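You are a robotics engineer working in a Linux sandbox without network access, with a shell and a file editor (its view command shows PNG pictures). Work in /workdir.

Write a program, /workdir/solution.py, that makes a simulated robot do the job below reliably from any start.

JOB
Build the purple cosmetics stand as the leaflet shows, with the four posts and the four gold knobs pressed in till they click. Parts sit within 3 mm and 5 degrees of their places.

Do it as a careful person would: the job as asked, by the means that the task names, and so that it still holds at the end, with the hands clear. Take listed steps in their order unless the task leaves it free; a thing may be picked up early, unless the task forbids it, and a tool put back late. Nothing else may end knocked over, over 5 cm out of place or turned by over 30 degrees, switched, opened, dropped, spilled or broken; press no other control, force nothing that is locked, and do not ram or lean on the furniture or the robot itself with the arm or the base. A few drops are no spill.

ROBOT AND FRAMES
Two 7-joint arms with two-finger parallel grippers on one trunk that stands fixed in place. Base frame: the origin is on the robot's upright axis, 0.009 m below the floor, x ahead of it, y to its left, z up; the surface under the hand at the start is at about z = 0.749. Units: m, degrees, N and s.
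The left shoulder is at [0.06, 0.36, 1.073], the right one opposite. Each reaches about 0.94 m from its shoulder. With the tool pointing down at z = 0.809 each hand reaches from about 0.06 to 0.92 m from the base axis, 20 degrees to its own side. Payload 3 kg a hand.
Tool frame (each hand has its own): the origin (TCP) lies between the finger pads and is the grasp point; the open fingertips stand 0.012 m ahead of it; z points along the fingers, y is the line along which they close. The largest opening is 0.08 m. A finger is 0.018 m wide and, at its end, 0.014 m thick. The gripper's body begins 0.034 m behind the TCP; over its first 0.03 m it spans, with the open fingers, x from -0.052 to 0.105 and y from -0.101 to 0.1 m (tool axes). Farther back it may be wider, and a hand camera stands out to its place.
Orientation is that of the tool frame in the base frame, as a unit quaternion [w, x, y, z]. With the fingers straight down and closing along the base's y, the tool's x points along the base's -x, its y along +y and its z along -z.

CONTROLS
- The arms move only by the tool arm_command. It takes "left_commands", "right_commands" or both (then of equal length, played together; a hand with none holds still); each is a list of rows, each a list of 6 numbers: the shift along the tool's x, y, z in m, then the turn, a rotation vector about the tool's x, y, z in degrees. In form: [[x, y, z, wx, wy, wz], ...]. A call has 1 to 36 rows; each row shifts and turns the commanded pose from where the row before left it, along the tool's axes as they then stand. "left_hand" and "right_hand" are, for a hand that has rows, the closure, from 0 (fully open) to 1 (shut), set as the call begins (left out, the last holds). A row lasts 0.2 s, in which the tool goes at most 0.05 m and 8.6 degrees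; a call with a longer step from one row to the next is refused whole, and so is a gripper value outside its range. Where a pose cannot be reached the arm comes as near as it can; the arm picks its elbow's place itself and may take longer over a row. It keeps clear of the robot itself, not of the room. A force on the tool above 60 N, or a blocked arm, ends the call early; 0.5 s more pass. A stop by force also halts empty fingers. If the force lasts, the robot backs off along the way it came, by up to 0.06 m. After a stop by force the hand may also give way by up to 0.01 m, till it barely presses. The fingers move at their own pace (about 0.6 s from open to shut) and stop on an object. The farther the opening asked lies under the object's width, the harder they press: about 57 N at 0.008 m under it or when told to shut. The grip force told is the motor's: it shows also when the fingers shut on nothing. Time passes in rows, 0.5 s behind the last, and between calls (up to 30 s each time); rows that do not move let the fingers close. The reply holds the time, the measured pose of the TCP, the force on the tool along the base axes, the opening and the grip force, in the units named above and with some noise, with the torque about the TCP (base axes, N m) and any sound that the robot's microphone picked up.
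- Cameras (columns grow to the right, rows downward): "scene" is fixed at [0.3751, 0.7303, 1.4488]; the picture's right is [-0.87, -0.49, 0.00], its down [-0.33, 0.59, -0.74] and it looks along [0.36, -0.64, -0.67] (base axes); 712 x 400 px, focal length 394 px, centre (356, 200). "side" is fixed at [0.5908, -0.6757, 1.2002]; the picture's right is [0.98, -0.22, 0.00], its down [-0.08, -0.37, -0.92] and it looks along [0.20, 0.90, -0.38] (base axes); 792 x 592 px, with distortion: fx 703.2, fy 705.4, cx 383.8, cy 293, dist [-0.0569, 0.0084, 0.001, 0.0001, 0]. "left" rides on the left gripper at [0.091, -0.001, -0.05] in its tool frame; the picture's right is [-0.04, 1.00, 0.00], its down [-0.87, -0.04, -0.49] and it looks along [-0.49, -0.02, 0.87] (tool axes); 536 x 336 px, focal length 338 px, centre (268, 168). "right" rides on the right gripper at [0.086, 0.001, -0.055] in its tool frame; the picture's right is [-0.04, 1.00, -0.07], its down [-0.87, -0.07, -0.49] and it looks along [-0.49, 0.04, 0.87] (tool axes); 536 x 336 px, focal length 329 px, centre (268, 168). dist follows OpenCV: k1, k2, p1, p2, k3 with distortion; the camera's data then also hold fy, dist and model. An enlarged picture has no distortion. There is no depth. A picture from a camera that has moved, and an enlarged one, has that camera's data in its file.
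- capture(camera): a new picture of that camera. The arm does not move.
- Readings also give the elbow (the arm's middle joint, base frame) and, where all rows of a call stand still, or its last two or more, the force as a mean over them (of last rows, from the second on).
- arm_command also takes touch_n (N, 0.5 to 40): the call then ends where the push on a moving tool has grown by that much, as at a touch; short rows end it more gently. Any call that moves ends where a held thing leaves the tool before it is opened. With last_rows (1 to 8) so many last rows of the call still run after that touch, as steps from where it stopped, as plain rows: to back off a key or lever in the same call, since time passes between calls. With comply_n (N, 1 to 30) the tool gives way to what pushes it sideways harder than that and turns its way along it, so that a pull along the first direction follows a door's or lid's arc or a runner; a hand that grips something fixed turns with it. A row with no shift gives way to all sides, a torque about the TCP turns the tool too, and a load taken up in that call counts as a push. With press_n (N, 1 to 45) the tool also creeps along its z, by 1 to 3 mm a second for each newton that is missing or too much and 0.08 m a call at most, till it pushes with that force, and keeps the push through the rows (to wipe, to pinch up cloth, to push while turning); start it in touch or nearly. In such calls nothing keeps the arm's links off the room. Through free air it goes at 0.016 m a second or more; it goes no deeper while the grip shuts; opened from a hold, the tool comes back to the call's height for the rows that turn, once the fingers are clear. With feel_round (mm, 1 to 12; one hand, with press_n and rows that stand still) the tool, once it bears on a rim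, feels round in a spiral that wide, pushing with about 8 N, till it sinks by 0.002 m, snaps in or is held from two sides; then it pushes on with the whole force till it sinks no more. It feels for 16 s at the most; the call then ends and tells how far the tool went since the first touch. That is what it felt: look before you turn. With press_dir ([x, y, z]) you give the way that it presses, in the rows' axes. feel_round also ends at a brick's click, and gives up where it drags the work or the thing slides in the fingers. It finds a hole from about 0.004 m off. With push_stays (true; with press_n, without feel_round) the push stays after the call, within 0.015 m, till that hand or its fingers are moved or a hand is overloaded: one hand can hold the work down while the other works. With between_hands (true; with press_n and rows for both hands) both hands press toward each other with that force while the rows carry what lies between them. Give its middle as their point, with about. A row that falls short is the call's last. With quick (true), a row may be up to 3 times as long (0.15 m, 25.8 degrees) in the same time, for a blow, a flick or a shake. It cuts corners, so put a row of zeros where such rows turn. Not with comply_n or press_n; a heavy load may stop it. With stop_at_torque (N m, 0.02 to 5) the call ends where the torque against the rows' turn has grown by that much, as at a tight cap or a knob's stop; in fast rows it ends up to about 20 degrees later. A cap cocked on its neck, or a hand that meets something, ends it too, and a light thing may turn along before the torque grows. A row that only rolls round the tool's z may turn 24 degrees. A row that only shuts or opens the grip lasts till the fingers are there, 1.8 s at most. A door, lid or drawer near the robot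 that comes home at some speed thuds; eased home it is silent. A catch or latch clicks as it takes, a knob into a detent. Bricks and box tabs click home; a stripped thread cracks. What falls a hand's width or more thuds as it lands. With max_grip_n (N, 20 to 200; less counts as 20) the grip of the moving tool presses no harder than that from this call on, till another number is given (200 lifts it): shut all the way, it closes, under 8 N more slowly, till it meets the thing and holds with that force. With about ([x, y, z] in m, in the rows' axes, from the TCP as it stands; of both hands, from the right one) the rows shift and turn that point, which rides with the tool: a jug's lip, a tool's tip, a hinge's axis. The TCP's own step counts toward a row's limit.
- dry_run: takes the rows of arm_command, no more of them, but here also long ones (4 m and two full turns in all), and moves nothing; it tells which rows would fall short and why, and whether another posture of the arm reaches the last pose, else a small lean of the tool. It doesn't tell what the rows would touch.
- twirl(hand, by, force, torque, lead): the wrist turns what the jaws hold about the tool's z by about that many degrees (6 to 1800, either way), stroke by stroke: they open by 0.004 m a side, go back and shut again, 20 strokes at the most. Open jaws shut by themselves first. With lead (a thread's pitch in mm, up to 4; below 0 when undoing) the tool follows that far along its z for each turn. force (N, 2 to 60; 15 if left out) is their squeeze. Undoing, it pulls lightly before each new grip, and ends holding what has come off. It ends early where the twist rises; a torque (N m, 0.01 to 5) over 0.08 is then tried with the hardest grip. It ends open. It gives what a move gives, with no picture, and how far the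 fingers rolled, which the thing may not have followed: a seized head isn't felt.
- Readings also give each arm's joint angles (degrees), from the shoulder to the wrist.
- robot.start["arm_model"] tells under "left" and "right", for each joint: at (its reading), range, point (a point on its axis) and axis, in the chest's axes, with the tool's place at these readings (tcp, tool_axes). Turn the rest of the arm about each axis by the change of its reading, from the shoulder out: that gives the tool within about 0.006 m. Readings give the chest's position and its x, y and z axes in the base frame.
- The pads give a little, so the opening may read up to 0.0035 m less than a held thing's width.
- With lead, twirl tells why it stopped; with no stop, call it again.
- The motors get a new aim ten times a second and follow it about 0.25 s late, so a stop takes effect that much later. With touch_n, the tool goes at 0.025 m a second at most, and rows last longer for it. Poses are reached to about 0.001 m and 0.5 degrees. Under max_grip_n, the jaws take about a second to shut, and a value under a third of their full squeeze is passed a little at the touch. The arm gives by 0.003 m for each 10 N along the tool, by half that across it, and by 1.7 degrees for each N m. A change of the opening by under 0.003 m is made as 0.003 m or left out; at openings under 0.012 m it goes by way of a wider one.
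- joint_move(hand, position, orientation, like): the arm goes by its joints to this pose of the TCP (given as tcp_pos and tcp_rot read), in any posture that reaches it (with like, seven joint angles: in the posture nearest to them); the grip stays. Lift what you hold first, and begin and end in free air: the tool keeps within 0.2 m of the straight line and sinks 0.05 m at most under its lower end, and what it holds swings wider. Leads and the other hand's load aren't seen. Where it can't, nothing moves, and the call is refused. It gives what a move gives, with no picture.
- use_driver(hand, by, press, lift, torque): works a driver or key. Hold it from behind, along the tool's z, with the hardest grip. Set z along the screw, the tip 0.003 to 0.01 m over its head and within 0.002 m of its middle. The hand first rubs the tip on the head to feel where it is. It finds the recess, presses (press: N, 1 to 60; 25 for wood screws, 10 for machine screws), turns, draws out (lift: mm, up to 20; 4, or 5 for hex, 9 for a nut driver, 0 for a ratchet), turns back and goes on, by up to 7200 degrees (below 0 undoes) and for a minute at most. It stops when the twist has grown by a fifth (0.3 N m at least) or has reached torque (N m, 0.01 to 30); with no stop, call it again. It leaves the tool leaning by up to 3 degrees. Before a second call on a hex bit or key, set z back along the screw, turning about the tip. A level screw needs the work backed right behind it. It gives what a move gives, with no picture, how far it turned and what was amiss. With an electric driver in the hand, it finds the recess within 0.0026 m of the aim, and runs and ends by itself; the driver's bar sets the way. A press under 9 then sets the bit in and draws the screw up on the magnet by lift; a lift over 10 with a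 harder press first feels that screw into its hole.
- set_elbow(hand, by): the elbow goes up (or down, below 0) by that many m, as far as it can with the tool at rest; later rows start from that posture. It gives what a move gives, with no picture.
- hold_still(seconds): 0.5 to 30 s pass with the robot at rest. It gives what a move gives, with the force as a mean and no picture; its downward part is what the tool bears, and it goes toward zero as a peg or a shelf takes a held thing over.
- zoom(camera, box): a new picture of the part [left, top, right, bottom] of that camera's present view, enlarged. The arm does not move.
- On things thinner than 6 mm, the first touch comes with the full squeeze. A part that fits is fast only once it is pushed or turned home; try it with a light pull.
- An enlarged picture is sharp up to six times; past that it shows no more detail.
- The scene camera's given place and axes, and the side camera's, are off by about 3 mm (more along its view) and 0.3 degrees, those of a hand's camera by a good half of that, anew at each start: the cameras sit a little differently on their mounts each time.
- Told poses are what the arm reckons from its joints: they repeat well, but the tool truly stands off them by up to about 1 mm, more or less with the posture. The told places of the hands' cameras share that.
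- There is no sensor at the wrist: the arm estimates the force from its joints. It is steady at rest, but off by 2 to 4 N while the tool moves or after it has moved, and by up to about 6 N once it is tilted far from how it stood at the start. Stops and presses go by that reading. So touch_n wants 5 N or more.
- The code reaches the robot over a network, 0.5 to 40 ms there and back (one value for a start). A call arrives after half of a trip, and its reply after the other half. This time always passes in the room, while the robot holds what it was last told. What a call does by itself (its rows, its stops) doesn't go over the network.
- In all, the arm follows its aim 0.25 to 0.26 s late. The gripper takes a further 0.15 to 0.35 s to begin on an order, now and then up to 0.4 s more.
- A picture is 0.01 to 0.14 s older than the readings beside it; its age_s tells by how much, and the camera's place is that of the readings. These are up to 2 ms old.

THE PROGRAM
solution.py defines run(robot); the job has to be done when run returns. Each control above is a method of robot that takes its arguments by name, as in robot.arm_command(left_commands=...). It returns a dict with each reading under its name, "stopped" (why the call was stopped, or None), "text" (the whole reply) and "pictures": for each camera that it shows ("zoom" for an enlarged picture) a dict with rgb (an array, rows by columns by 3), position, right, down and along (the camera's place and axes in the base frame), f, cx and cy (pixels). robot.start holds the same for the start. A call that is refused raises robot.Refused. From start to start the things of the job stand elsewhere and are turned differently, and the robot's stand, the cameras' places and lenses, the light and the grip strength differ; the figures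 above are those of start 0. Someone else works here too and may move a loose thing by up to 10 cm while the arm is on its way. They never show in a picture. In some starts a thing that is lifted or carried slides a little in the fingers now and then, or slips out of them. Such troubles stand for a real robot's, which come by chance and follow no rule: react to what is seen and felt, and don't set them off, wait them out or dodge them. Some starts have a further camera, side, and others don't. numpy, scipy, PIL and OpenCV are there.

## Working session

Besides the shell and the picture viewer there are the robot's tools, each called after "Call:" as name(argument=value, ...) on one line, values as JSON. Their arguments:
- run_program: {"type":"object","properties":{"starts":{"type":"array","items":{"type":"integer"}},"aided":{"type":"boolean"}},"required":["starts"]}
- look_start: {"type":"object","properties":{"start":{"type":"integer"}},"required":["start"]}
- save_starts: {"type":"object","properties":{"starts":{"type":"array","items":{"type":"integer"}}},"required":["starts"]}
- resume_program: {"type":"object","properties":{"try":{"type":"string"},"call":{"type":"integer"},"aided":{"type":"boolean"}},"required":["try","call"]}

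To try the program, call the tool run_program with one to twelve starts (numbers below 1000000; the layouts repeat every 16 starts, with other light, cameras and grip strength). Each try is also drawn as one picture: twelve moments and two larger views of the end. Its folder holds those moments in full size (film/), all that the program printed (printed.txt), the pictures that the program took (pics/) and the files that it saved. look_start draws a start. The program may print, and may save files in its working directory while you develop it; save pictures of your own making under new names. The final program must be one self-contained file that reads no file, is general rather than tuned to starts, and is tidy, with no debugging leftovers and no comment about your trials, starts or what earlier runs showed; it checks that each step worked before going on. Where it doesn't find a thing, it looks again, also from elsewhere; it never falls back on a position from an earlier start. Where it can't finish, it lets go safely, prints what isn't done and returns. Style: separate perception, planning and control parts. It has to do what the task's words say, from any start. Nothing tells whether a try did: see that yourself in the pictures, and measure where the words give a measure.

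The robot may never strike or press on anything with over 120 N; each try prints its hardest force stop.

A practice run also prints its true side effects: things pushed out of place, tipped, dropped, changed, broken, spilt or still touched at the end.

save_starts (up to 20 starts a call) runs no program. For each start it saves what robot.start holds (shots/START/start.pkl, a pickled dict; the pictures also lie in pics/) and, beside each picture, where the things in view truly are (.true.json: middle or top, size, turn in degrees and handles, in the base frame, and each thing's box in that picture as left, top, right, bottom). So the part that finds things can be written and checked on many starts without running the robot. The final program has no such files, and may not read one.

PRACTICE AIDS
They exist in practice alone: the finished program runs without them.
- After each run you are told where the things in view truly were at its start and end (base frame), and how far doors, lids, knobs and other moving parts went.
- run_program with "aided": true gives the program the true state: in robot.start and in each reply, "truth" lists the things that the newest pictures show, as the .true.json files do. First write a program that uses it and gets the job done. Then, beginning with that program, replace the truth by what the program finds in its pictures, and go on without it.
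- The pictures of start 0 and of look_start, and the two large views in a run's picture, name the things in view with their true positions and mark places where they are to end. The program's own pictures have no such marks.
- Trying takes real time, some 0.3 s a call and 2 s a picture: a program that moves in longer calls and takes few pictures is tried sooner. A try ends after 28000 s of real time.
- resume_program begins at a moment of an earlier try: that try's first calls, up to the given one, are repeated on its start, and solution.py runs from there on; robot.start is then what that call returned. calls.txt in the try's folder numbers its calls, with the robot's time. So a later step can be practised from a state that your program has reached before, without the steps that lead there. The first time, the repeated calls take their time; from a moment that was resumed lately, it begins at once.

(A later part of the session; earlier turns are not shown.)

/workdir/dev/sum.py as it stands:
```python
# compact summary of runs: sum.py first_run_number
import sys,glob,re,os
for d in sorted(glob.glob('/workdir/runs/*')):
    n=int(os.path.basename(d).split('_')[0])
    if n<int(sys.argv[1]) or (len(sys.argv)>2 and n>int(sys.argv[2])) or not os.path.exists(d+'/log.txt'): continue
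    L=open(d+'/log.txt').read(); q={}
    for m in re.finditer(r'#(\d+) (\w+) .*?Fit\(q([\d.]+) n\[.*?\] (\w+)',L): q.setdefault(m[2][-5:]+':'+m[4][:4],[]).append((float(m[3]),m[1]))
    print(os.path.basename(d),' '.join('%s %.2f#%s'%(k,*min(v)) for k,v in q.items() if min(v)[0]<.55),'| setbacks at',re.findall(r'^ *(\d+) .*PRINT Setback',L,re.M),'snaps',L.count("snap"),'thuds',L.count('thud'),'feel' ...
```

Call:
run_program(starts=[7,9,10,11,13,14,15])

```text
start 7: the program ran to its end; ended at 684 s after 395 calls; force stops 0; side effects: none; picture: runs/027_start7/film.png
truly, at the start (base frame, m): bottom shelf middle [0.707, -0.26, 0.771], turned -30.0 degrees; top shelf middle [0.792, -0.035, 0.771], turned 146.0 degrees; stand post middle [0.669, -0.411, 0.829], turned 144.0 degrees; stand post middle [0.742, -0.388, 0.829], turned -13.0 degrees; stand post middle [0.667, -0.452, 0.829], turned 175.0 degrees; stand post middle [0.726, -0.459, 0.829], turned 116.0 degrees; post knob middle [0.577, -0.167, 0.767], turned -112.0 degrees; post knob middle [0.554, -0.538, 0.753], turned -12.0 degrees; post knob middle [0.663, -0.58, 0.753], turned 180.0 degrees; post knob middle [0.627, -0.483, 0.767], turned 27.0 degrees; stand board middle [0.72, -0.228, 0.754], turned -103.0 degrees
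truly, at the end (base frame, m): bottom shelf middle [0.711, -0.26, 0.771], turned -30.0 degrees; top shelf middle [0.712, -0.26, 0.894], turned 150.0 degrees; stand post middle [0.765, -0.355, 0.846], turned 146.0 degrees; stand post middle [0.821, -0.258, 0.846], turned -49.0 degrees; stand post middle [0.658, -0.164, 0.846], turned -162.0 degrees; stand post middle [0.602, -0.261, 0.846], turned 131.0 degrees; post knob middle [0.658, -0.164, 0.922], turned -172.0 degrees; post knob middle [0.602, -0.261, 0.922], turned 41.0 degrees; post knob middle [0.821, -0.258, 0.922], turned 150.0 degrees; post knob middle [0.765, -0.355, 0.922], turned 49.0 degrees
The stand is built.

start 9: the program ran to its end; ended at 1520 s after 536 calls; force stops 0; side effects: none; picture: runs/027_start9/film.png
truly, at the start (base frame, m): bottom shelf middle [0.621, -0.102, 0.775], turned -4.0 degrees; top shelf middle [0.662, 0.211, 0.775], turned 143.0 degrees; stand post middle [0.692, -0.24, 0.836], turned 58.0 degrees; stand post middle [0.8, -0.235, 0.836], turned -25.0 degrees; stand post middle [0.695, -0.32, 0.836], turned -125.0 degrees; stand post middle [0.797, -0.307, 0.836], turned -89.0 degrees; post knob middle [0.632, -0.343, 0.771], turned 78.0 degrees; post knob middle [0.547, -0.216, 0.771], turned -129.0 degrees; post knob middle [0.586, -0.249, 0.771], turned 50.0 degrees; post knob middle [0.824, -0.326, 0.771], turned 162.0 degrees; stand board middle [0.724, -0.065, 0.758], turned -92.0 degrees
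truly, at the end (base frame, m): bottom shelf middle [0.671, -0.081, 0.775], turned -5.0 degrees; top shelf middle [0.671, -0.081, 0.902], turned 175.0 degrees; stand post middle [0.764, -0.147, 0.852], turned 72.0 degrees; stand post middle [0.774, -0.031, 0.852], turned -25.0 degrees; stand post middle [0.579, -0.015, 0.852], turned -92.0 degrees; stand post middle [0.569, -0.131, 0.852], turned -75.0 degrees; post knob middle [0.579, -0.015, 0.932], turned 51.0 degrees; post knob middle [0.764, -0.147, 0.932], turned -179.0 degrees; post knob middle [0.625, -0.153, 0.77], turned 3.0 degrees; post knob middle [0.569, -0.131, 0.932], turned -98.0 degrees
Setback: the knob slipped out of the right hand.
Setback: no hand can take a knob as it lies.
Setback: no hand can take a knob as it lies.
Setback: no hand can take a knob as it lies.
Setback: no hand can take a knob as it lies.
Setback: no hand can take a knob as it lies.
Setback: no hand can take a knob as it lies.
Setback: no hand can take a knob as it lies.
Setback: no hand can take a knob as it lies.
Setback: no hand can take a knob as it lies.
Setback: no hand can take a knob as it lies.
Setback: no hand can take a knob as it lies.
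Setback: no hand can take a knob as it lies.
Setback: no hand can take a knob as it lies.
Setback: no hand can take a knob as it lies.
Setback: no hand can take a knob as it lies.
Not done; still to be put on and pressed home: 1 x knob.

start 10: the program ran to its end; ended at 777 s after 431 calls; force stops 0; side effects: none; picture: runs/027_start10/film.png
truly, at the start (base frame, m): bottom shelf middle [0.667, -0.019, 0.764], turned -12.0 degrees; top shelf middle [0.672, 0.219, 0.764], turned -170.0 degrees; stand post middle [0.703, -0.125, 0.82], turned 98.0 degrees; stand post middle [0.799, -0.127, 0.82], turned 43.0 degrees; stand post middle [0.746, -0.188, 0.82], turned 61.0 degrees; stand post middle [0.786, -0.187, 0.82], turned 138.0 degrees; post knob middle [0.659, -0.22, 0.76], turned -94.0 degrees; post knob middle [0.907, -0.262, 0.746], turned -129.0 degrees; post knob middle [0.627, -0.145, 0.76], turned 108.0 degrees; post knob middle [0.691, -0.241, 0.76], turned -65.0 degrees; stand board middle [0.707, 0.019, 0.747], turned -84.0 degrees
truly, at the end (base frame, m): bottom shelf middle [0.668, -0.015, 0.764], turned -11.0 degrees; top shelf middle [0.668, -0.015, 0.881], turned 169.0 degrees; stand post middle [0.589, 0.054, 0.835], turned 120.0 degrees; stand post middle [0.767, 0.021, 0.835], turned 13.0 degrees; stand post middle [0.747, -0.085, 0.835], turned 88.0 degrees; stand post middle [0.569, -0.052, 0.835], turned 158.0 degrees; post knob middle [0.589, 0.054, 0.908], turned -118.0 degrees; post knob middle [0.767, 0.021, 0.908], turned 145.0 degrees; post knob middle [0.747, -0.085, 0.908], turned 74.0 degrees; post knob middle [0.569, -0.052, 0.91], turned -35.0 degrees
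The stand is built.

start 11: the program ran to its end; ended at 850 s after 473 calls; force stops 0; side effects: none; picture: runs/027_start11/film.png
truly, at the start (base frame, m): bottom shelf middle [0.784, -0.051, 0.761], turned -135.0 degrees; top shelf middle [0.753, 0.211, 0.761], turned 47.0 degrees; stand post middle [0.759, -0.187, 0.817], turned 77.0 degrees; stand post middle [0.859, -0.195, 0.817], turned -126.0 degrees; stand post middle [0.761, -0.277, 0.817], turned 60.0 degrees; stand post middle [0.854, -0.264, 0.817], turned -64.0 degrees; post knob middle [0.611, -0.233, 0.757], turned -154.0 degrees; post knob middle [0.891, -0.267, 0.757], turned -71.0 degrees; post knob middle [0.628, -0.068, 0.757], turned 153.0 degrees; post knob middle [0.707, -0.352, 0.744], turned 87.0 degrees
truly, at the end (base frame, m): bottom shelf middle [0.709, -0.048, 0.761], turned 93.0 degrees; top shelf middle [0.71, -0.048, 0.879], turned 94.0 degrees; stand post middle [0.769, -0.136, 0.833], turned 79.0 degrees; stand post middle [0.661, -0.142, 0.833], turned -47.0 degrees; stand post middle [0.65, 0.04, 0.833], turned 87.0 degrees; stand post middle [0.758, 0.046, 0.833], turned -53.0 degrees; post knob middle [0.769, -0.136, 0.907], turned 142.0 degrees; post knob middle [0.758, 0.046, 0.907], turned -26.0 degrees; post knob middle [0.65, 0.04, 0.907], turned 37.0 degrees; post knob middle [0.661, -0.142, 0.907], turned 75.0 degrees
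The stand is built.

start 13: the program ran to its end; ended at 832 s after 434 calls; force stops 0; side effects: none; picture: runs/027_start13/film.png
truly, at the start (base frame, m): bottom shelf middle [0.744, -0.098, 0.771], turned -29.0 degrees; top shelf middle [0.737, 0.168, 0.771], turned -136.0 degrees; stand post middle [0.734, -0.251, 0.831], turned -8.0 degrees; stand post middle [0.835, -0.26, 0.831], turned -114.0 degrees; stand post middle [0.754, -0.307, 0.831], turned 52.0 degrees; stand post middle [0.836, -0.305, 0.831], turned -108.0 degrees; post knob middle [0.624, -0.383, 0.753], turned 133.0 degrees; post knob middle [0.708, -0.377, 0.753], turned -172.0 degrees; post knob middle [0.647, -0.29, 0.767], turned 174.0 degrees; post knob middle [0.584, -0.149, 0.767], turned 28.0 degrees
truly, at the end (base frame, m): bottom shelf middle [0.744, -0.099, 0.771], turned -28.0 degrees; top shelf middle [0.744, -0.099, 0.896], turned -28.0 degrees; stand post middle [0.632, -0.104, 0.847], turned 11.0 degrees; stand post middle [0.856, -0.094, 0.847], turned -156.0 degrees; stand post middle [0.686, -0.003, 0.847], turned 76.0 degrees; stand post middle [0.802, -0.195, 0.847], turned -100.0 degrees; post knob middle [0.686, -0.003, 0.925], turned 112.0 degrees; post knob middle [0.856, -0.094, 0.925], turned -94.0 degrees; post knob middle [0.632, -0.104, 0.925], turned 147.0 degrees; post knob middle [0.802, -0.195, 0.925], turned -50.0 degrees
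Setback: the top shelf slipped out of the left hand.
Setback: the left hand did not get hold of the knob.
The stand is built.

start 14: the program ran to its end; ended at 860 s after 499 calls; force stops 0; side effects: none; picture: runs/027_start14/film.png
truly, at the start (base frame, m): bottom shelf middle [0.685, -0.033, 0.776], turned -175.0 degrees; top shelf middle [0.654, 0.169, 0.776], turned -48.0 degrees; stand post middle [0.753, -0.262, 0.834], turned 21.0 degrees; stand post middle [0.827, -0.224, 0.834], turned 131.0 degrees; stand post middle [0.729, -0.328, 0.834], turned 76.0 degrees; stand post middle [0.795, -0.308, 0.834], turned 20.0 degrees; post knob middle [0.71, -0.398, 0.758], turned -174.0 degrees; post knob middle [0.664, -0.392, 0.758], turned 34.0 degrees; post knob middle [0.574, -0.315, 0.772], turned -111.0 degrees; post knob middle [0.607, -0.21, 0.772], turned 108.0 degrees; stand board middle [0.763, -0.08, 0.759], turned -96.0 degrees; stand leaflet middle [1.026, -0.11, 0.878], turned -96.0 degrees
truly, at the end (base frame, m): bottom shelf middle [0.721, -0.088, 0.776], turned 117.0 degrees; top shelf middle [0.721, -0.088, 0.898], turned -62.0 degrees; stand post middle [0.715, -0.197, 0.85], turned 41.0 degrees; stand post middle [0.814, -0.146, 0.85], turned 143.0 degrees; stand post middle [0.629, -0.031, 0.85], turned 113.0 degrees; stand post middle [0.728, 0.021, 0.85], turned 43.0 degrees; post knob middle [0.814, -0.146, 0.926], turned 142.0 degrees; post knob middle [0.629, -0.031, 0.926], turned 75.0 degrees; post knob middle [0.715, -0.197, 0.926], turned -86.0 degrees; post knob middle [0.728, 0.021, 0.926], turned 45.0 degrees; perfume box middle [0.695, -0.664, 0.764], turned -101.0 degrees
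Setback: the stand is not where it was.
The stand is built.

start 15: the program ran to its end; ended at 874 s after 449 calls; force stops 0; side effects: none; picture: runs/027_start15/film.png
truly, at the start (base frame, m): bottom shelf middle [0.629, -0.061, 0.769], turned 97.0 degrees; top shelf middle [0.73, 0.177, 0.769], turned -167.0 degrees; stand post middle [0.709, -0.277, 0.826], turned -135.0 degrees; stand post middle [0.791, -0.241, 0.826], turned 160.0 degrees; stand post middle [0.67, -0.308, 0.826], turned -22.0 degrees; stand post middle [0.772, -0.307, 0.826], turned 147.0 degrees; post knob middle [0.607, -0.436, 0.751], turned 51.0 degrees; post knob middle [0.633, -0.34, 0.765], turned -89.0 degrees; post knob middle [0.748, -0.128, 0.765], turned -174.0 degrees; post knob middle [0.778, -0.45, 0.751], turned -6.0 degrees; stand board middle [0.74, -0.099, 0.752], turned -102.0 degrees
truly, at the end (base frame, m): bottom shelf middle [0.657, -0.067, 0.769], turned 77.0 degrees; top shelf middle [0.657, -0.067, 0.889], turned -103.0 degrees; stand post middle [0.624, 0.035, 0.842], turned -89.0 degrees; stand post middle [0.731, 0.01, 0.842], turned -166.0 degrees; stand post middle [0.69, -0.169, 0.842], turned 28.0 degrees; stand post middle [0.583, -0.145, 0.842], turned 170.0 degrees; post knob middle [0.583, -0.145, 0.916], turned 98.0 degrees; post knob middle [0.731, 0.01, 0.916], turned -147.0 degrees; post knob middle [0.624, 0.035, 0.916], turned 120.0 degrees; post knob middle [0.69, -0.169, 0.916], turned 19.0 degrees; perfume box middle [0.657, -0.74, 0.759], turned -73.0 degrees
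Setback: the post slipped out of the right hand.
Setback: the post does not look seated.
The stand is built.
```

```bash
cd /workdir; ls; ls dev; wc -l src/*.py; python dev/sum.py 27
```

```text
dev
pics
runs
shots
solution.py
src
start0
base0.py
c1.py
c2.py
c3.py
c4.py
e1.py
e2.py
e3.py
e4.py
e5.py
ed.py
ev.py
g1.py
g2.py
geo.py
grips.py
lg.sh
lib.py
lint.py
mk.sh
mont.py
p1.py
plansim.py
ps.sh
rec.py
res.py
sf.py
sum.py
t1.py
t2.py
t3.py
   343 src/a_geometry.py
   270 src/b_fit.py
   340 src/c_find.py
   190 src/d_motion.py
   317 src/e_plan.py
   201 src/f_control.py
   498 src/g_task.py
  2159 total
027_start10  | setbacks at [] snaps 8 thuds 0 feel 1 tip 1 setdown 0 cpu ['64']
027_start11 _hand:knob 0.47#15 track:bott 0.53#62 | setbacks at [] snaps 8 thuds 0 feel 0 tip 0 setdown 2 cpu ['106']
027_start13 track:bott 0.43#40 _hand:knob 0.52#64 | setbacks at ['206', '273'] snaps 8 thuds 0 feel 0 tip 0 setdown 0 cpu ['112']
027_start14 track:bott 0.33#40 _hand:knob 0.50#71 | setbacks at ['200'] snaps 8 thuds 0 feel 1 tip 2 setdown 1 cpu ['87']
027_start15  | setbacks at ['104', '184'] snaps 8 thuds 0 feel 1 tip 0 setdown 1 cpu ['96']
027_start7  | setbacks at [] snaps 8 thuds 0 feel 1 tip 0 setdown 0 cpu ['62']
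027_start9 osely:knob 0.23#70 | setbacks at ['326', '411', '421', '429', '437', '445', '453', '461', '469', '477', '485', '493', '501', '509', '517', '525'] snaps 7 thuds 1 feel 0 tip 0 setdown 1 cpu ['575']
```

```bash
cd /workdir; cat src/a_geometry.py src/b_fit.py
```

```text
"""Builds the cosmetics stand: four posts into the dark shelf, the light shelf on them, four knobs on top.

Geometry    poses, and solid models of the parts and of the hand
Perception  finds those models in the pictures and fits them to the edges there
Planning    chooses arms, grasps, viewpoints, places and paths that are in reach and clear
Control     moves the arms, grips, presses and takes pictures
Task        the leaflet's steps, each checked and tried again if it went wrong

Lengths are in metres, except in the models' tables (mm). A pose is a 4 x 4 matrix in the base frame.
"""
from collections import Counter
from dataclasses import dataclass, field, replace
from functools import cached_property, lru_cache
from itertools import product

import cv2
import numpy as np
from scipy import ndimage
from scipy.linalg import block_diag
from scipy.spatial.transform import Rotation

# ======================================================================================================
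# Geometry
# ======================================================================================================

MM = 0.001
DEG = np.pi / 180
X, Y, Z = np.eye(3)


def norm(v):
    return np.linalg.norm(v, axis=-1)


def unit(v):
    return v / np.maximum(norm(v), 1e-12)[..., None]


def heading(angle):
    """The level unit vector(s) at this angle from the x axis."""
    return np.stack([np.cos(angle), np.sin(angle), np.zeros_like(angle)], -1)


def bearing(v):
    return np.arctan2(v[..., 1], v[..., 0])


def wrap(angle):
    return (angle + np.pi) % (2 * np.pi) - np.pi


def grid(*axes):
    return np.stack(np.meshgrid(*axes, indexing="ij"), -1).reshape(-1, len(axes)).astype(float)


def span(half, step):
    n = int(half / step + 1e-6)
    return np.arange(-n, n + 1) * step


def shift(v):
    v = np.asarray(v, float)
    pose = np.tile(np.eye(4), v.shape[:-1] + (1, 1))
    pose[..., :3, 3] = v
    return pose


def turn(axis, angle=1.0):
    """Pose(s) turned by the rotation vector axis * angle."""
    v = np.asarray(angle, float)[..., None] * axis
    pose = np.tile(np.eye(4), v.shape[:-1] + (1, 1))
    pose[..., :3, :3] = Rotation.from_rotvec(v.reshape(-1, 3)).as_matrix().reshape(v.shape[:-1] + (3, 3))
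    return pose


def rotvec(pose):
    return Rotation.from_matrix(pose[..., :3, :3]).as_rotvec()


def swing(a, b):
    """The shortest rotation vector that takes unit vector a to b."""
    axis = np.cross(a, b)
    return unit(axis) * np.arctan2(norm(axis), np.sum(a * b, -1))[..., None]


def about(point, pose):
    return shift(point) @ pose @ shift(-point)


def inverse(pose):
    return np.linalg.inv(pose)


def origin(pose):
    return pose[..., :3, 3]


def pose_gap(a, b):
    """How far two poses are apart, at a hand's width from their origins."""
    error = inverse(a) @ b
    return norm(origin(error)) + 0.1 * norm(rotvec(error))


def apply(pose, points):
    """Points through one pose, or (n, 3) points through each of many."""
    moved = np.asarray(points) @ np.swapaxes(pose[..., :3, :3], -1, -2)
    return moved + (origin(pose) if pose.ndim == 2 else origin(pose)[..., None, :])


def line(a, b, spacing):
    n = max(1, int(round(norm(b - a) / spacing)))
    return a + (np.arange(n)[:, None] + 0.5) / n * (b - a)


def spokes(radius, spacing):
    n = max(8, int(2 * np.pi * radius / spacing))
    return heading(np.arange(n) * 2 * np.pi / n)


def segment_distance(a, b, points):
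    """Distances (m, n) from m segments a-b to n points."""
    along, offset = (b - a)[:, None], points - a[:, None]
    t = np.clip(np.sum(offset * along, -1) / np.sum(along * along, -1), 0, 1)
    return norm(offset - t[..., None] * along)


class Shape:
    """A solid made of boxes and of turned pieces whose axes run along z.

    turned: (x, y, [(radius, z), ...] from the foot up);  boxes: (x0, x1, y0, y1, z0, z1);
    holes: (x, y, (radius, z) of the mouth, (radius, z) where the bore begins).
    """

    def __init__(self, name, colour=None, turned=(), boxes=(), holes=()):
        self.name, self.colour = name, colour
        self.boxes = np.reshape(boxes, (-1, 3, 2)) * MM
        self.rims = np.reshape([(x, y, *p) for x, y, profile in turned for p in profile], (-1, 4)) * MM
        self.cones = np.reshape([(x, y, *a, *b) for x, y, profile in turned
                                 for a, b in zip(profile, profile[1:]) if b[1] > a[1]], (-1, 6)) * MM
        self.holes = np.reshape([(x, y, *mouth, *bore) for x, y, mouth, bore in holes], (-1, 6)) * MM

    @lru_cache(maxsize=None)
    def surface(self, spacing):
        """Points all over the surface."""
        points = []
        for a, b in zip(self.rims, self.rims[1:]):
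            if np.all(a[:2] == b[:2]):
                points += [(x, y, z) + r * spokes(r, spacing)
                           for x, y, r, z in np.linspace(a, b, int(norm(b - a) / spacing) + 2)]
        for box in self.boxes:
            ticks = [np.linspace(a, b, int((b - a) / spacing) + 2) for a, b in box]
            points += [grid(*ticks[:k], box[k], *ticks[k + 1:]) for k in range(3)]
        return np.unique(np.concatenate(points), axis=0)

    @property
    def skin(self):
        return self.surface(9 * MM)

    @property
    def round(self):
        return not len(self.boxes)

    @cached_property
    def middle(self):
        return Z * (self.skin[:, 2].min() + self.skin[:, 2].max()) / 2

    def distance(self, points):
        """About how far points lie outside the solid (below 0: inside)."""
        x, y, z = np.moveaxis(points, -1, 0)
        gaps = [[np.abs(v - (a + b) / 2) - (b - a) / 2 for v, (a, b) in zip((x, y, z), box.tolist())]
                for box in self.boxes]
        gaps += [[np.hypot(x - cx, y - cy) - max(r0, r1), np.abs(z - (z0 + z1) / 2) - (z1 - z0) / 2]
                 for cx, cy, r0, z0, r1, z1 in self.cones.tolist()]
        return np.min([np.sqrt(sum(np.maximum(g, 0) ** 2 for g in gap)) + np.minimum(np.max(gap, 0), 0)
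                       for gap in gaps], 0)

    def blocks(self, eye, points, slack=0.08 * MM):
        """Whether the solid, shrunk by slack, lies between the eye and each point."""
        ray = points - eye
        ray = np.where(np.abs(ray) < 1e-9, 1e-9, ray)[:, None]
        ends = [(self.boxes[..., k] + s - eye) / ray for k, s in enumerate((slack, -slack))]
        in_box = np.maximum(np.minimum(*ends).max(-1), 0) < np.minimum(np.maximum(*ends).min(-1), 1)
        x, y, r0, z0, r1, z1 = self.cones.T
        dx, dy, dz = np.moveaxis(ray, -1, 0)
        ends = (z0 + slack - eye[2]) / dz, (z1 - slack - eye[2]) / dz
        first, last = np.maximum(np.minimum(*ends), 0), np.minimum(np.maximum(*ends), 1)
        slope = (r1 - r0) / (z1 - z0)
        ex, ey, er = eye[0] - x, eye[1] - y, r0 - slack + slope * (eye[2] - z0)
        a, b = dx ** 2 + dy ** 2 - (slope * dz) ** 2, ex * dx + ey * dy - er * slope * dz
        nearest = np.clip(-b / np.where(np.abs(a) < 1e-12, 1e-12, a), first, last)
        depth = np.min([a * t * t + 2 * b * t for t in (first, nearest, last)], 0) + ex ** 2 + ey ** 2 - er ** 2
        return in_box.any(1) | ((first < last) & (depth < 0)).any(1)

    def edges(self, eye, spacing, with_boxes):
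        """Points and tangents of the edges and outlines that face the eye, hidden ones too."""
        pieces = []
        for x, y, r, z in np.concatenate([self.rims, self.holes[:, :4]]):
            out = spokes(r, spacing)
            pieces.append(((x, y, z) + r * out, np.cross(Z, out)))
        for x, y, mouth, level, r, z in self.holes:
            out = spokes(r, spacing)
            ray = eye - (x, y, z) - r * out
            through = norm((r * out + ray * (level - z) / ray[:, 2:])[:, :2]) < mouth - 0.5 * MM
            if z != level:
                pieces.append(((x, y, z) + r * out[through], np.cross(Z, out[through])))
        segments = []
        for x, y, r0, z0, r1, z1 in self.cones:
            to_eye = eye - (x, y, z0)
            cosine = (r0 + (r1 - r0) / (z1 - z0) * to_eye[2]) / max(norm(to_eye[:2]), 1e-9)
            if abs(cosine) < 1:
                for out in heading(bearing(to_eye) + np.arccos(cosine) * np.array([-1, 1])):
                    segments.append(((x, y, z0) + r0 * out, (x, y, z1) + r1 * out))
        for box in self.boxes if with_boxes else ():
            corners = grid(*box)
            segments += [(corners[i], corners[i + k]) for i in range(8) for k in (2, 4)
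                         if not i & k and norm(corners[i + k] - corners[i]) > 0.03]
        for a, b in segments:
            points = line(a, b, spacing)
            pieces.append((points, np.tile(unit(b - a), (len(points), 1))))
        return [np.concatenate(column) for column in zip(*pieces)]


@dataclass(eq=False)
class Body:
    """A shape at a pose and size."""
    shape: Shape
    pose: np.ndarray
    scale: float = 1.0

    def at(self, local):
        return apply(self.pose, np.asarray(local) * self.scale)

    def local(self, points):
        return (points - origin(self.pose)) @ self.pose[:3, :3] / self.scale

    def moved(self, motion):
        return replace(self, pose=motion @ self.pose)

    def blocks(self, eye, points, slack=0.08 * MM):
        return self.shape.blocks(self.local(eye), self.local(points), slack)

    def distance(self, points):
        return self.shape.distance(self.local(points)) * self.scale

    @property
    def centre(self):
        return self.at(self.shape.middle)

    @property
    def axis(self):
        return self.pose[:3, 2]

    @property
    def tilt(self):
        return np.arccos(np.clip(self.axis[2], -1, 1))

    @property
    def skin(self):
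        return self.at(self.shape.skin)


def motion_between(body, pose):
    """The least motion that takes the body to the pose, or to one in which it looks the same."""
    if body.shape.round:
        return shift(origin(pose)) @ turn(swing(body.axis, pose[:3, 2])) @ shift(-origin(body.pose))
    return pose @ turn(Z, np.pi * (pose[:3, 0] @ body.pose[:3, 0] < 0)) @ inverse(body.pose)


# The kit at its usual size; the size at hand is measured.
CORNERS = [(93.7, 55.8), (-93.7, 55.8), (-93.7, -55.8), (93.7, -55.8)]
POST_PROFILE = [(6, 0), (7, 1), (7, 16), (9, 16), (9, 106), (5.5, 106), (5.5, 146), (3.5, 148)]
KNOB_PROFILE = [(11, 0), (11, 16), (8.5, 21), (3, 24)]
SOCKET_PROFILE = [(12, 0), (12, 32)]
TRAY = [(-84, 84, 54, 58, 0, 27), (-84, 84, -58, -54, 0, 27), (92, 96, -46, 46, 0, 27),
        (-96, -92, -46, 46, 0, 27), (-2, 2, -56, 56, 0, 27), (-92, 92, -54, 54, 0, 4)]

POST = Shape("post", "white", turned=[(0, 0, POST_PROFILE)])
KNOB = Shape("knob", "gold", turned=[(0, 0, KNOB_PROFILE)], holes=[(0, 0, (7.4, 0), (5.8, 1.5))])
BOTTOM = Shape("bottom shelf", "purple", [(x, y, SOCKET_PROFILE) for x, y in CORNERS], TRAY,
               [(x, y, (8.6, 32), (7.1, 30.5)) for x, y in CORNERS])
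TOP = Shape("top shelf", "purple", [(x, y, SOCKET_PROFILE) for x, y in CORNERS], TRAY,
            [(x, y, (6, 32), (6, 32)) for x, y in CORNERS])
BOARD = Shape("board", "wood", boxes=[(-275, 275, -165, 165, 0, 14)])
RINGS = Shape("the board's rings", turned=[(x, y, [(15, 14), (15, 26), (8, 26)]) for x in (160, 230) for y in (0, 80)])

# The gripper with its camera, in the tool frame. A finger: (half width, from, to outward of its pad, from, to in z).
FINGER = [(9, 0, 14, -8, 12), (10, 5, 21, -22, -8), (11, 0, 27, -36, -22)]
HAND_BOXES = [(-22, 22, -102, 102, -64, -32), (-32, 32, -104, 104, -128, -64), (-53, -20, -16, 16, -84, -38),
              (74, 108, -24, 24, -62, -40), (74, 120, -24, 24, -84, -54), (30, 80, -12, 12, -104, -66)]
WRIST = (0, 0, [(52, -290), (52, -165), (85, -165), (85, -128)])


@lru_cache(maxsize=None)
def hand_shape(opening_mm, whole):
    boxes = [(-w, w, *sorted((s * (opening_mm / 2 + a), s * (opening_mm / 2 + b))), z0, z1)
             for w, a, b, z0, z1 in FINGER for s in (-1, 1)]
    return Shape("hand", boxes=boxes + HAND_BOXES, turned=[WRIST]) if whole else Shape("fingers", boxes=boxes)


def hand(pose, opening):
    return Body(hand_shape(round(opening / MM), True), pose)


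def fingers(pose, opening):
    return Body(hand_shape(round(opening / MM), False), pose)


# The leaflet's order: each part's shape, and the place of its foot from the bottom shelf's.
SEATS = [(shape, np.array(place) * MM) for shape, places in (
    (POST, [(x, y, 16) for x, y in CORNERS]), (TOP, [(0, 0, 122)]), (KNOB, [(x, y, 154) for x, y in CORNERS]))
    for place in places]
TOP_SEAT = 4
TALLEST = 0.175     # about the height of the whole stand


@dataclass
class Scene:
    """What is known of the things on the table. A part in a hand is not among them."""
    board: Body
    bottom: Body
    loose: list = field(default_factory=list)
    seated: set = field(default_factory=set)        # the seats that have a part on them
    home: set = field(default_factory=set)          # those where it is all the way in

    def seat(self, number):
        """The part of this seat as it is to end."""
        shape, place = SEATS[number]
        return Body(shape, self.bottom.pose @ shift(place * self.bottom.scale), self.bottom.scale)

    def bodies(self, *without):
        """All but the board itself, and but these bodies or seat numbers."""
        parts = [body for body in (self.bottom, *self.loose) if body and body not in without]
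        return [replace(self.board, shape=RINGS), *parts, *[self.seat(n) for n in self.seated if n not in without]]

    def lacks(self, shape, held):
        """How many parts of this shape are neither seated, nor loose, nor among the held shapes."""
        free_seats = sum(s is shape and n not in self.seated for n, (s, _) in enumerate(SEATS))
        return free_seats - sum(body.shape is shape for body in self.loose) - held.count(shape)

    def due(self):
        """The seats of the leaflet's present step that are not done."""
        undone = [n for n in range(len(SEATS)) if n not in self.home]
        return [n for n in undone if SEATS[n][0] is SEATS[undone[0]][0]]


# ======================================================================================================
# Perception: pictures, and fitting a model to their edges
# ======================================================================================================

def ramp(value, low, high):
    return np.clip((value - low) / (high - low), 0, 1)


def sample(image, pixels):
    flat = pixels.reshape(-1, 2).astype(np.float32)
    rows = np.pad(flat, ((0, -len(flat) % 512 or 512), (0, 0))).reshape(-1, 512, 2)
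    values = cv2.remap(image, rows, None, cv2.INTER_LINEAR, borderMode=cv2.BORDER_REPLICATE)
    return values.reshape((-1,) + image.shape[2:])[:len(flat)].reshape(pixels.shape[:-1] + image.shape[2:])


def slopes(image):
    return [cv2.Sobel(image, cv2.CV_32F, *order, scale=1 / 8) for order in ((1, 0), (0, 1))]


@dataclass(eq=False)
class View:
    """A picture with its camera (x right, y down, z along), and the robot's parts that may hide things in it."""
    source: str
    rgb: np.ndarray
    pose: np.ndarray
    f: float
    middle: np.ndarray
    screens: list = field(default_factory=list)
    cast: tuple = (0.14, 0.29)      # the hue that this camera gives to the board; at first, that of pale wood
    maps: dict = field(default_factory=dict)

    @property
    def eye(self):
        return origin(self.pose)

    def project(self, points):
        q = (points - self.eye) @ self.pose[:3, :3]
        return self.middle + self.f * q[..., :2] / np.maximum(q[..., 2:], 1e-4)

    def pixel_size(self, points):
        return np.maximum((points - self.eye) @ self.pose[:3, 2], 0.03) / self.f

    def frames(self, pixels, border=3):
        return np.all((pixels > border) & (pixels < np.array(self.rgb.shape[1::-1]) - 1 - border), -1)

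    def shows(self, points, others=()):
        """Which points are in the picture and hidden neither by the robot nor by the other bodies."""
        seen = self.frames(self.project(points))
        for bodies, slack in ((self.screens, -2 * MM), (others, -0.3 * MM)):
            for body in bodies:
                seen[seen] = ~body.blocks(self.eye, points[seen], slack)
        return seen

    def kept(self, key, make):
        if key not in self.maps:
            self.maps[key] = make()
        return self.maps[key]

    def unscreened(self):
        """1 for the pixels that look past the robot's hands, else 0."""
        def make():
            mask = np.ones(self.rgb.shape[:2], np.float32)
            points = np.concatenate([body.skin for body in self.screens])
            points = points[self.frames(self.project(points), -20)]
            for (u, v), size in zip(self.project(points), self.pixel_size(points)):
                cv2.circle(mask, (int(u), int(v)), int(0.006 / size) + 1, 0, cv2.FILLED)
            return mask
        return self.kept("unscreened", make)

    def blurred(self, sigma):
        return self.kept(sigma, lambda: cv2.GaussianBlur(self.rgb.astype(np.float32), (0, 0), sigma))

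    def tones(self):
        """Per pixel, how much redder and yellower than the board it is, and how bright; all as logarithms."""
        r, g, b = np.moveaxis(np.log(self.blurred(0.8) + 6), -1, 0)
        return np.dstack([r - g - self.cast[0], g - b - self.cast[1], g]).astype(np.float32)

    def likeness(self, colour):
        """How much each pixel has this colour, 0 to about 1."""
        def make():
            red, yellow, bright = np.moveaxis(self.tones(), -1, 0)
            if colour == "purple":
                return ramp(yellow, -0.36, -0.52) * ramp(red, -0.16, -0.06)
            if colour == "white":
                return ramp(abs(yellow + 0.22), 0.19, 0.08) * ramp(abs(red + 0.08), 0.17, 0.08) * ramp(bright, 3.8, 4.2)
            if colour == "gold":
                return 4 * np.maximum(yellow - 0.8 * red, 0) * np.exp(1.3 * (bright - np.percentile(bright, 90)))
            hue = ramp(abs(yellow), 0.17, 0.09) * ramp(abs(red), 0.11, 0.05)
            return hue * ramp(bright - np.percentile(bright * hue, 95), -0.55, -0.25)
        return self.kept((colour, self.cast), make)

    def edge_field(self, colour, sigma):
        """Per pixel: the edge direction as (cos 2a, sin 2a), and the way out of the colour; both fade with contrast."""
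        def make():
            image = self.blurred(sigma)
            gx, gy = [g * sigma / (image.mean(-1, keepdims=True) + 30) for g in slopes(image)]
            xx, yy, xy = [cv2.GaussianBlur(p.sum(-1), (0, 0), 0.7 * sigma) for p in (gx * gx, gy * gy, gx * gy)]
            total = xx + yy + 0.02 ** 2
            cx, cy = [-g * sigma for g in slopes(cv2.GaussianBlur(self.likeness(colour), (0, 0), sigma))]
            size = np.hypot(cx, cy) + 0.15
            return np.dstack([(xx - yy) / total, 2 * xy / total, cx / size, cy / size]).astype(np.float32)
        return self.kept((colour, self.cast, sigma), make)


def octave(pixels):
    """The blur, out of a few, that suits a detail of so many pixels."""
    return float(0.8 * 1.5 ** np.clip(np.round(np.log(pixels / 0.8) / np.log(1.5)), 0, 7))


@dataclass
class Outline:
    """The edges of a body that a view should show."""
    view: View
    local: np.ndarray      # points on the body
    normal: np.ndarray     # across the edge in the picture; outward where it is the body's outline
    outer: np.ndarray      # whether it is
    found: np.ndarray = None      # the pixel where an edge was found
    strength: np.ndarray = None   # how clear that edge is, 0 to 1


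def outline(body, view, others=(), gap=4):
    """The visible edges, a point about every gap pixels. The trays' rounded walls count only from afar."""
    size = view.pixel_size(body.centre)
    eye = body.local(view.eye)
    local, tangent = body.shape.edges(eye, max(gap * size, 0.7 * MM), gap * size > 3.5 * MM)
    seen = view.frames(view.project(body.at(local)))
    local, tangent = local[seen], tangent[seen]
    lifted = local + 2.5 * MM * unit(eye - local)
    seen = ~body.shape.blocks(eye, lifted) & view.shows(body.at(lifted), others)
    sunk = body.shape.distance(local) < -1.2 * MM
    seen &= sunk | ~body.shape.blocks(eye, local)
    local, tangent = local[seen], tangent[seen]
    across = unit(np.cross(local - eye, tangent)) * max(1.5 * size, 0.6 * MM)
    ahead, behind = [body.shape.blocks(eye, eye + 3 * (local + s * across - eye), 0) for s in (1, -1)]
    across[ahead] *= -1
    normal = unit(view.project(body.at(local + tangent * MM)) - view.project(body.at(local)))[:, ::-1] * (1, -1)
    side = np.sum(normal * (view.project(body.at(local + across)) - view.project(body.at(local))), -1)
    return Outline(view, local, normal * np.sign(side)[:, None], ahead != behind)


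def search(body, views, offsets, step, others=()):
    """Tries the body at all offsets, which lie step apart. Returns it at the best, and how well it matches there."""
    total, count = np.zeros(len(offsets)), 20
    for view in views:
        pixels = step / view.pixel_size(body.centre)
        edge = outline(body, view, others, gap=max(3, 1.3 * pixels))
        nx, ny = edge.normal.T
        wanted = np.stack([nx * nx - ny * ny, 2 * nx * ny, nx * edge.outer, ny * edge.outer], -1)
        wanted[~edge.outer] *= 0.6
        pixel = view.project(body.at(edge.local) + offsets[:, None])
        seen = sample(view.edge_field(body.shape.colour, octave(0.5 * pixels)), pixel)
        total += np.einsum("onk,nk,on->o", seen, wanted, view.frames(pixel))
        count += len(nx)
    return body.moved(shift(offsets[total.argmax()])), total.max() / count


def trace(body, view, reach, others=()):
    """Looks across each edge of the body, reach to either side, for the edge in the picture."""
    edge = outline(body, view, others)
    points = body.at(edge.local)
    pixel = view.project(points)
    half = max(2.5, reach / view.pixel_size(points.mean(0) if len(points) else body.centre))
    sigma, step = octave(half / 7), half / 8
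    across = pixel[:, None] + (np.arange(-12, 13) * step)[:, None] * edge.normal[:, None]
    along = edge.normal[:, None, ::-1] * (1, -1) * 1.2 * sigma
    before, on, after = [sample(view.blurred(sigma), across + k * along) for k in (-1, 0, 1)]
    level = on.mean((1, 2))[:, None] + 30
    slope = norm(np.gradient(before + on + after, axis=1)) / 3 / step * sigma / level
    sideways = norm(after - before) / 2.4 / level
    clear = slope ** 2 / (slope ** 2 + 4 * sideways ** 2 + 0.012 ** 2)
    like = sample(view.likeness(body.shape.colour), across)
    leaves = np.clip(like[:, :-6] - like[:, 6:], -1, 1) * edge.outer[:, None]
    peak = (slope[:, 3:-3] >= slope[:, 2:-4]) & (slope[:, 3:-3] > slope[:, 4:-2])
    merit = peak * (np.sqrt(slope) * clear)[:, 3:-3] * np.exp(leaves - (np.arange(-9, 10) / 7) ** 2)
    i, k = np.arange(len(pixel)), merit.argmax(1) + 3
    a, b, c = slope[i, k - 1], slope[i, k], slope[i, k + 1]
    offset = (k - 12 + np.clip((c - a) / np.maximum(4 * b - 2 * a - 2 * c, 1e-9), -0.5, 0.5)) * step
    edge.found = pixel + offset[:, None] * edge.normal
    edge.strength = clear[i, k] * peak.any(1)
    return edge


def misfit(body, edge):
    """How far (m) each found edge lies from the model's, the way a point must go to close that, and pixel sizes."""
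    view, points = edge.view, body.at(edge.local)
    pixel, size = view.project(points), view.pixel_size(points)
    depthwise = -np.sum(edge.normal * (pixel - view.middle), -1) / view.f
    way = np.column_stack([edge.normal, depthwise]) @ view.pose[:3, :3].T
    return np.sum(edge.normal * (edge.found - pixel), -1) * size, way, size


def freedom(level=0.01, height=0.01, tilt=20 * DEG, yaw=20 * DEG, scale=1e-6):
    """How far a fit may be expected to shift, turn and resize a body."""
    return np.array([level, level, height, tilt, tilt, yaw, scale])


# How far a camera may be off in its own axes: anew with each posture of the arm, and for good on its mount.
POSTURE_DOUBT = np.repeat([0.6 * MM, 0.08 * DEG], 3)
MOUNT_DOUBT = np.array([2 * MM, 2 * MM, 4 * MM, 0.2 * DEG, 0.2 * DEG, 0.2 * DEG])


def adjusted(body, change):
    grown = replace(body, scale=body.scale * (1 + change[6]))
    return grown.moved(shift(change[:3]) @ about(body.centre, turn(change[3:6])) @ shift(body.centre - grown.centre))


def small_motion(change):
    return shift(change[:3]) @ turn(change[3:])


@dataclass
class Fit:
    body: Body
    edges: list
    camera_errors: np.ndarray

    @property
    def views(self):
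        return [edge.view for edge in self.edges]

    @cached_property
    def agreement(self):
        """Per view and edge point, whether the picture has a clear edge just there."""
        result = []
        for edge in self.edges:
            error, _, size = misfit(self.body, edge)
            result.append(edge.strength * (np.abs(error) < np.maximum(0.9 * size, 0.35 * MM)))
        return result

    @property
    def quality(self):
        """The share of the expected edges that are there; the outline counts double."""
        weights = [1 + edge.outer for edge in self.edges]
        return sum(a @ w for a, w in zip(self.agreement, weights)) / (sum(w.sum() for w in weights) + 10)


def equations(body, edges):
    """The edges' misfits, how they change with the body and with each camera, their pixel sizes and strengths."""
    parts = []
    for k, edge in enumerate(edges):
        error, way, size = misfit(body, edge)
        points, axes = body.at(edge.local), edge.view.pose[:3, :3]
        lever = points - body.centre
        rates = np.zeros((len(points), 7 + 6 * len(edges)))
        rates[:, :7] = np.column_stack([way, np.cross(lever, way), np.sum(lever * way, -1)])
        rates[:, 7 + 6 * k:13 + 6 * k] = -np.hstack([way @ axes, np.cross(points - edge.view.eye, way) @ axes])
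        parts.append((error, rates, size, edge.strength))
    return [np.concatenate(column) for column in zip(*parts)]


def refine(body, views, free, reach=0.003, others=(), doubt=POSTURE_DOUBT, mount_doubt=np.zeros(6)):
    """Draws the body, and the cameras within their doubt, onto the edges, looking in ever narrower bands."""
    same_camera = [[a.source == b.source for a in views] for b in views]
    spread = np.kron(np.eye(len(views)), np.diag(doubt ** 2)) + np.kron(same_camera, np.diag(mount_doubt ** 2))
    prior = np.linalg.inv(block_diag(np.diag(free ** 2), spread))
    change, fitted, placed = np.zeros(len(prior)), body, views
    for band in np.geomspace(reach, 0.6 * MM, 5):
        edges = [trace(fitted, view, band, others) for view in placed]
        error, rates, size, strength = equations(fitted, edges)
        step = np.zeros_like(change)
        for tolerance in (0.8, 0.5, 0.3, 0.2, 0.2):
            left = (error - rates @ step) / np.maximum(tolerance * band, 0.6 * size)
            weight = strength / (1 + left ** 2) ** 2 / (size + 0.5 * MM) ** 2
            step = np.linalg.solve(rates.T * weight @ rates + prior, rates.T @ (weight * error) - prior @ change)
        change = change + step
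        fitted = adjusted(body, change[:7])
        placed = [replace(view, pose=view.pose @ small_motion(off)) for view, off in zip(views, change[7:].reshape(-1, 6))]
    return Fit(fitted, [replace(edge, view=view) for edge, view in zip(edges, placed)], change[7:].reshape(-1, 6))
```

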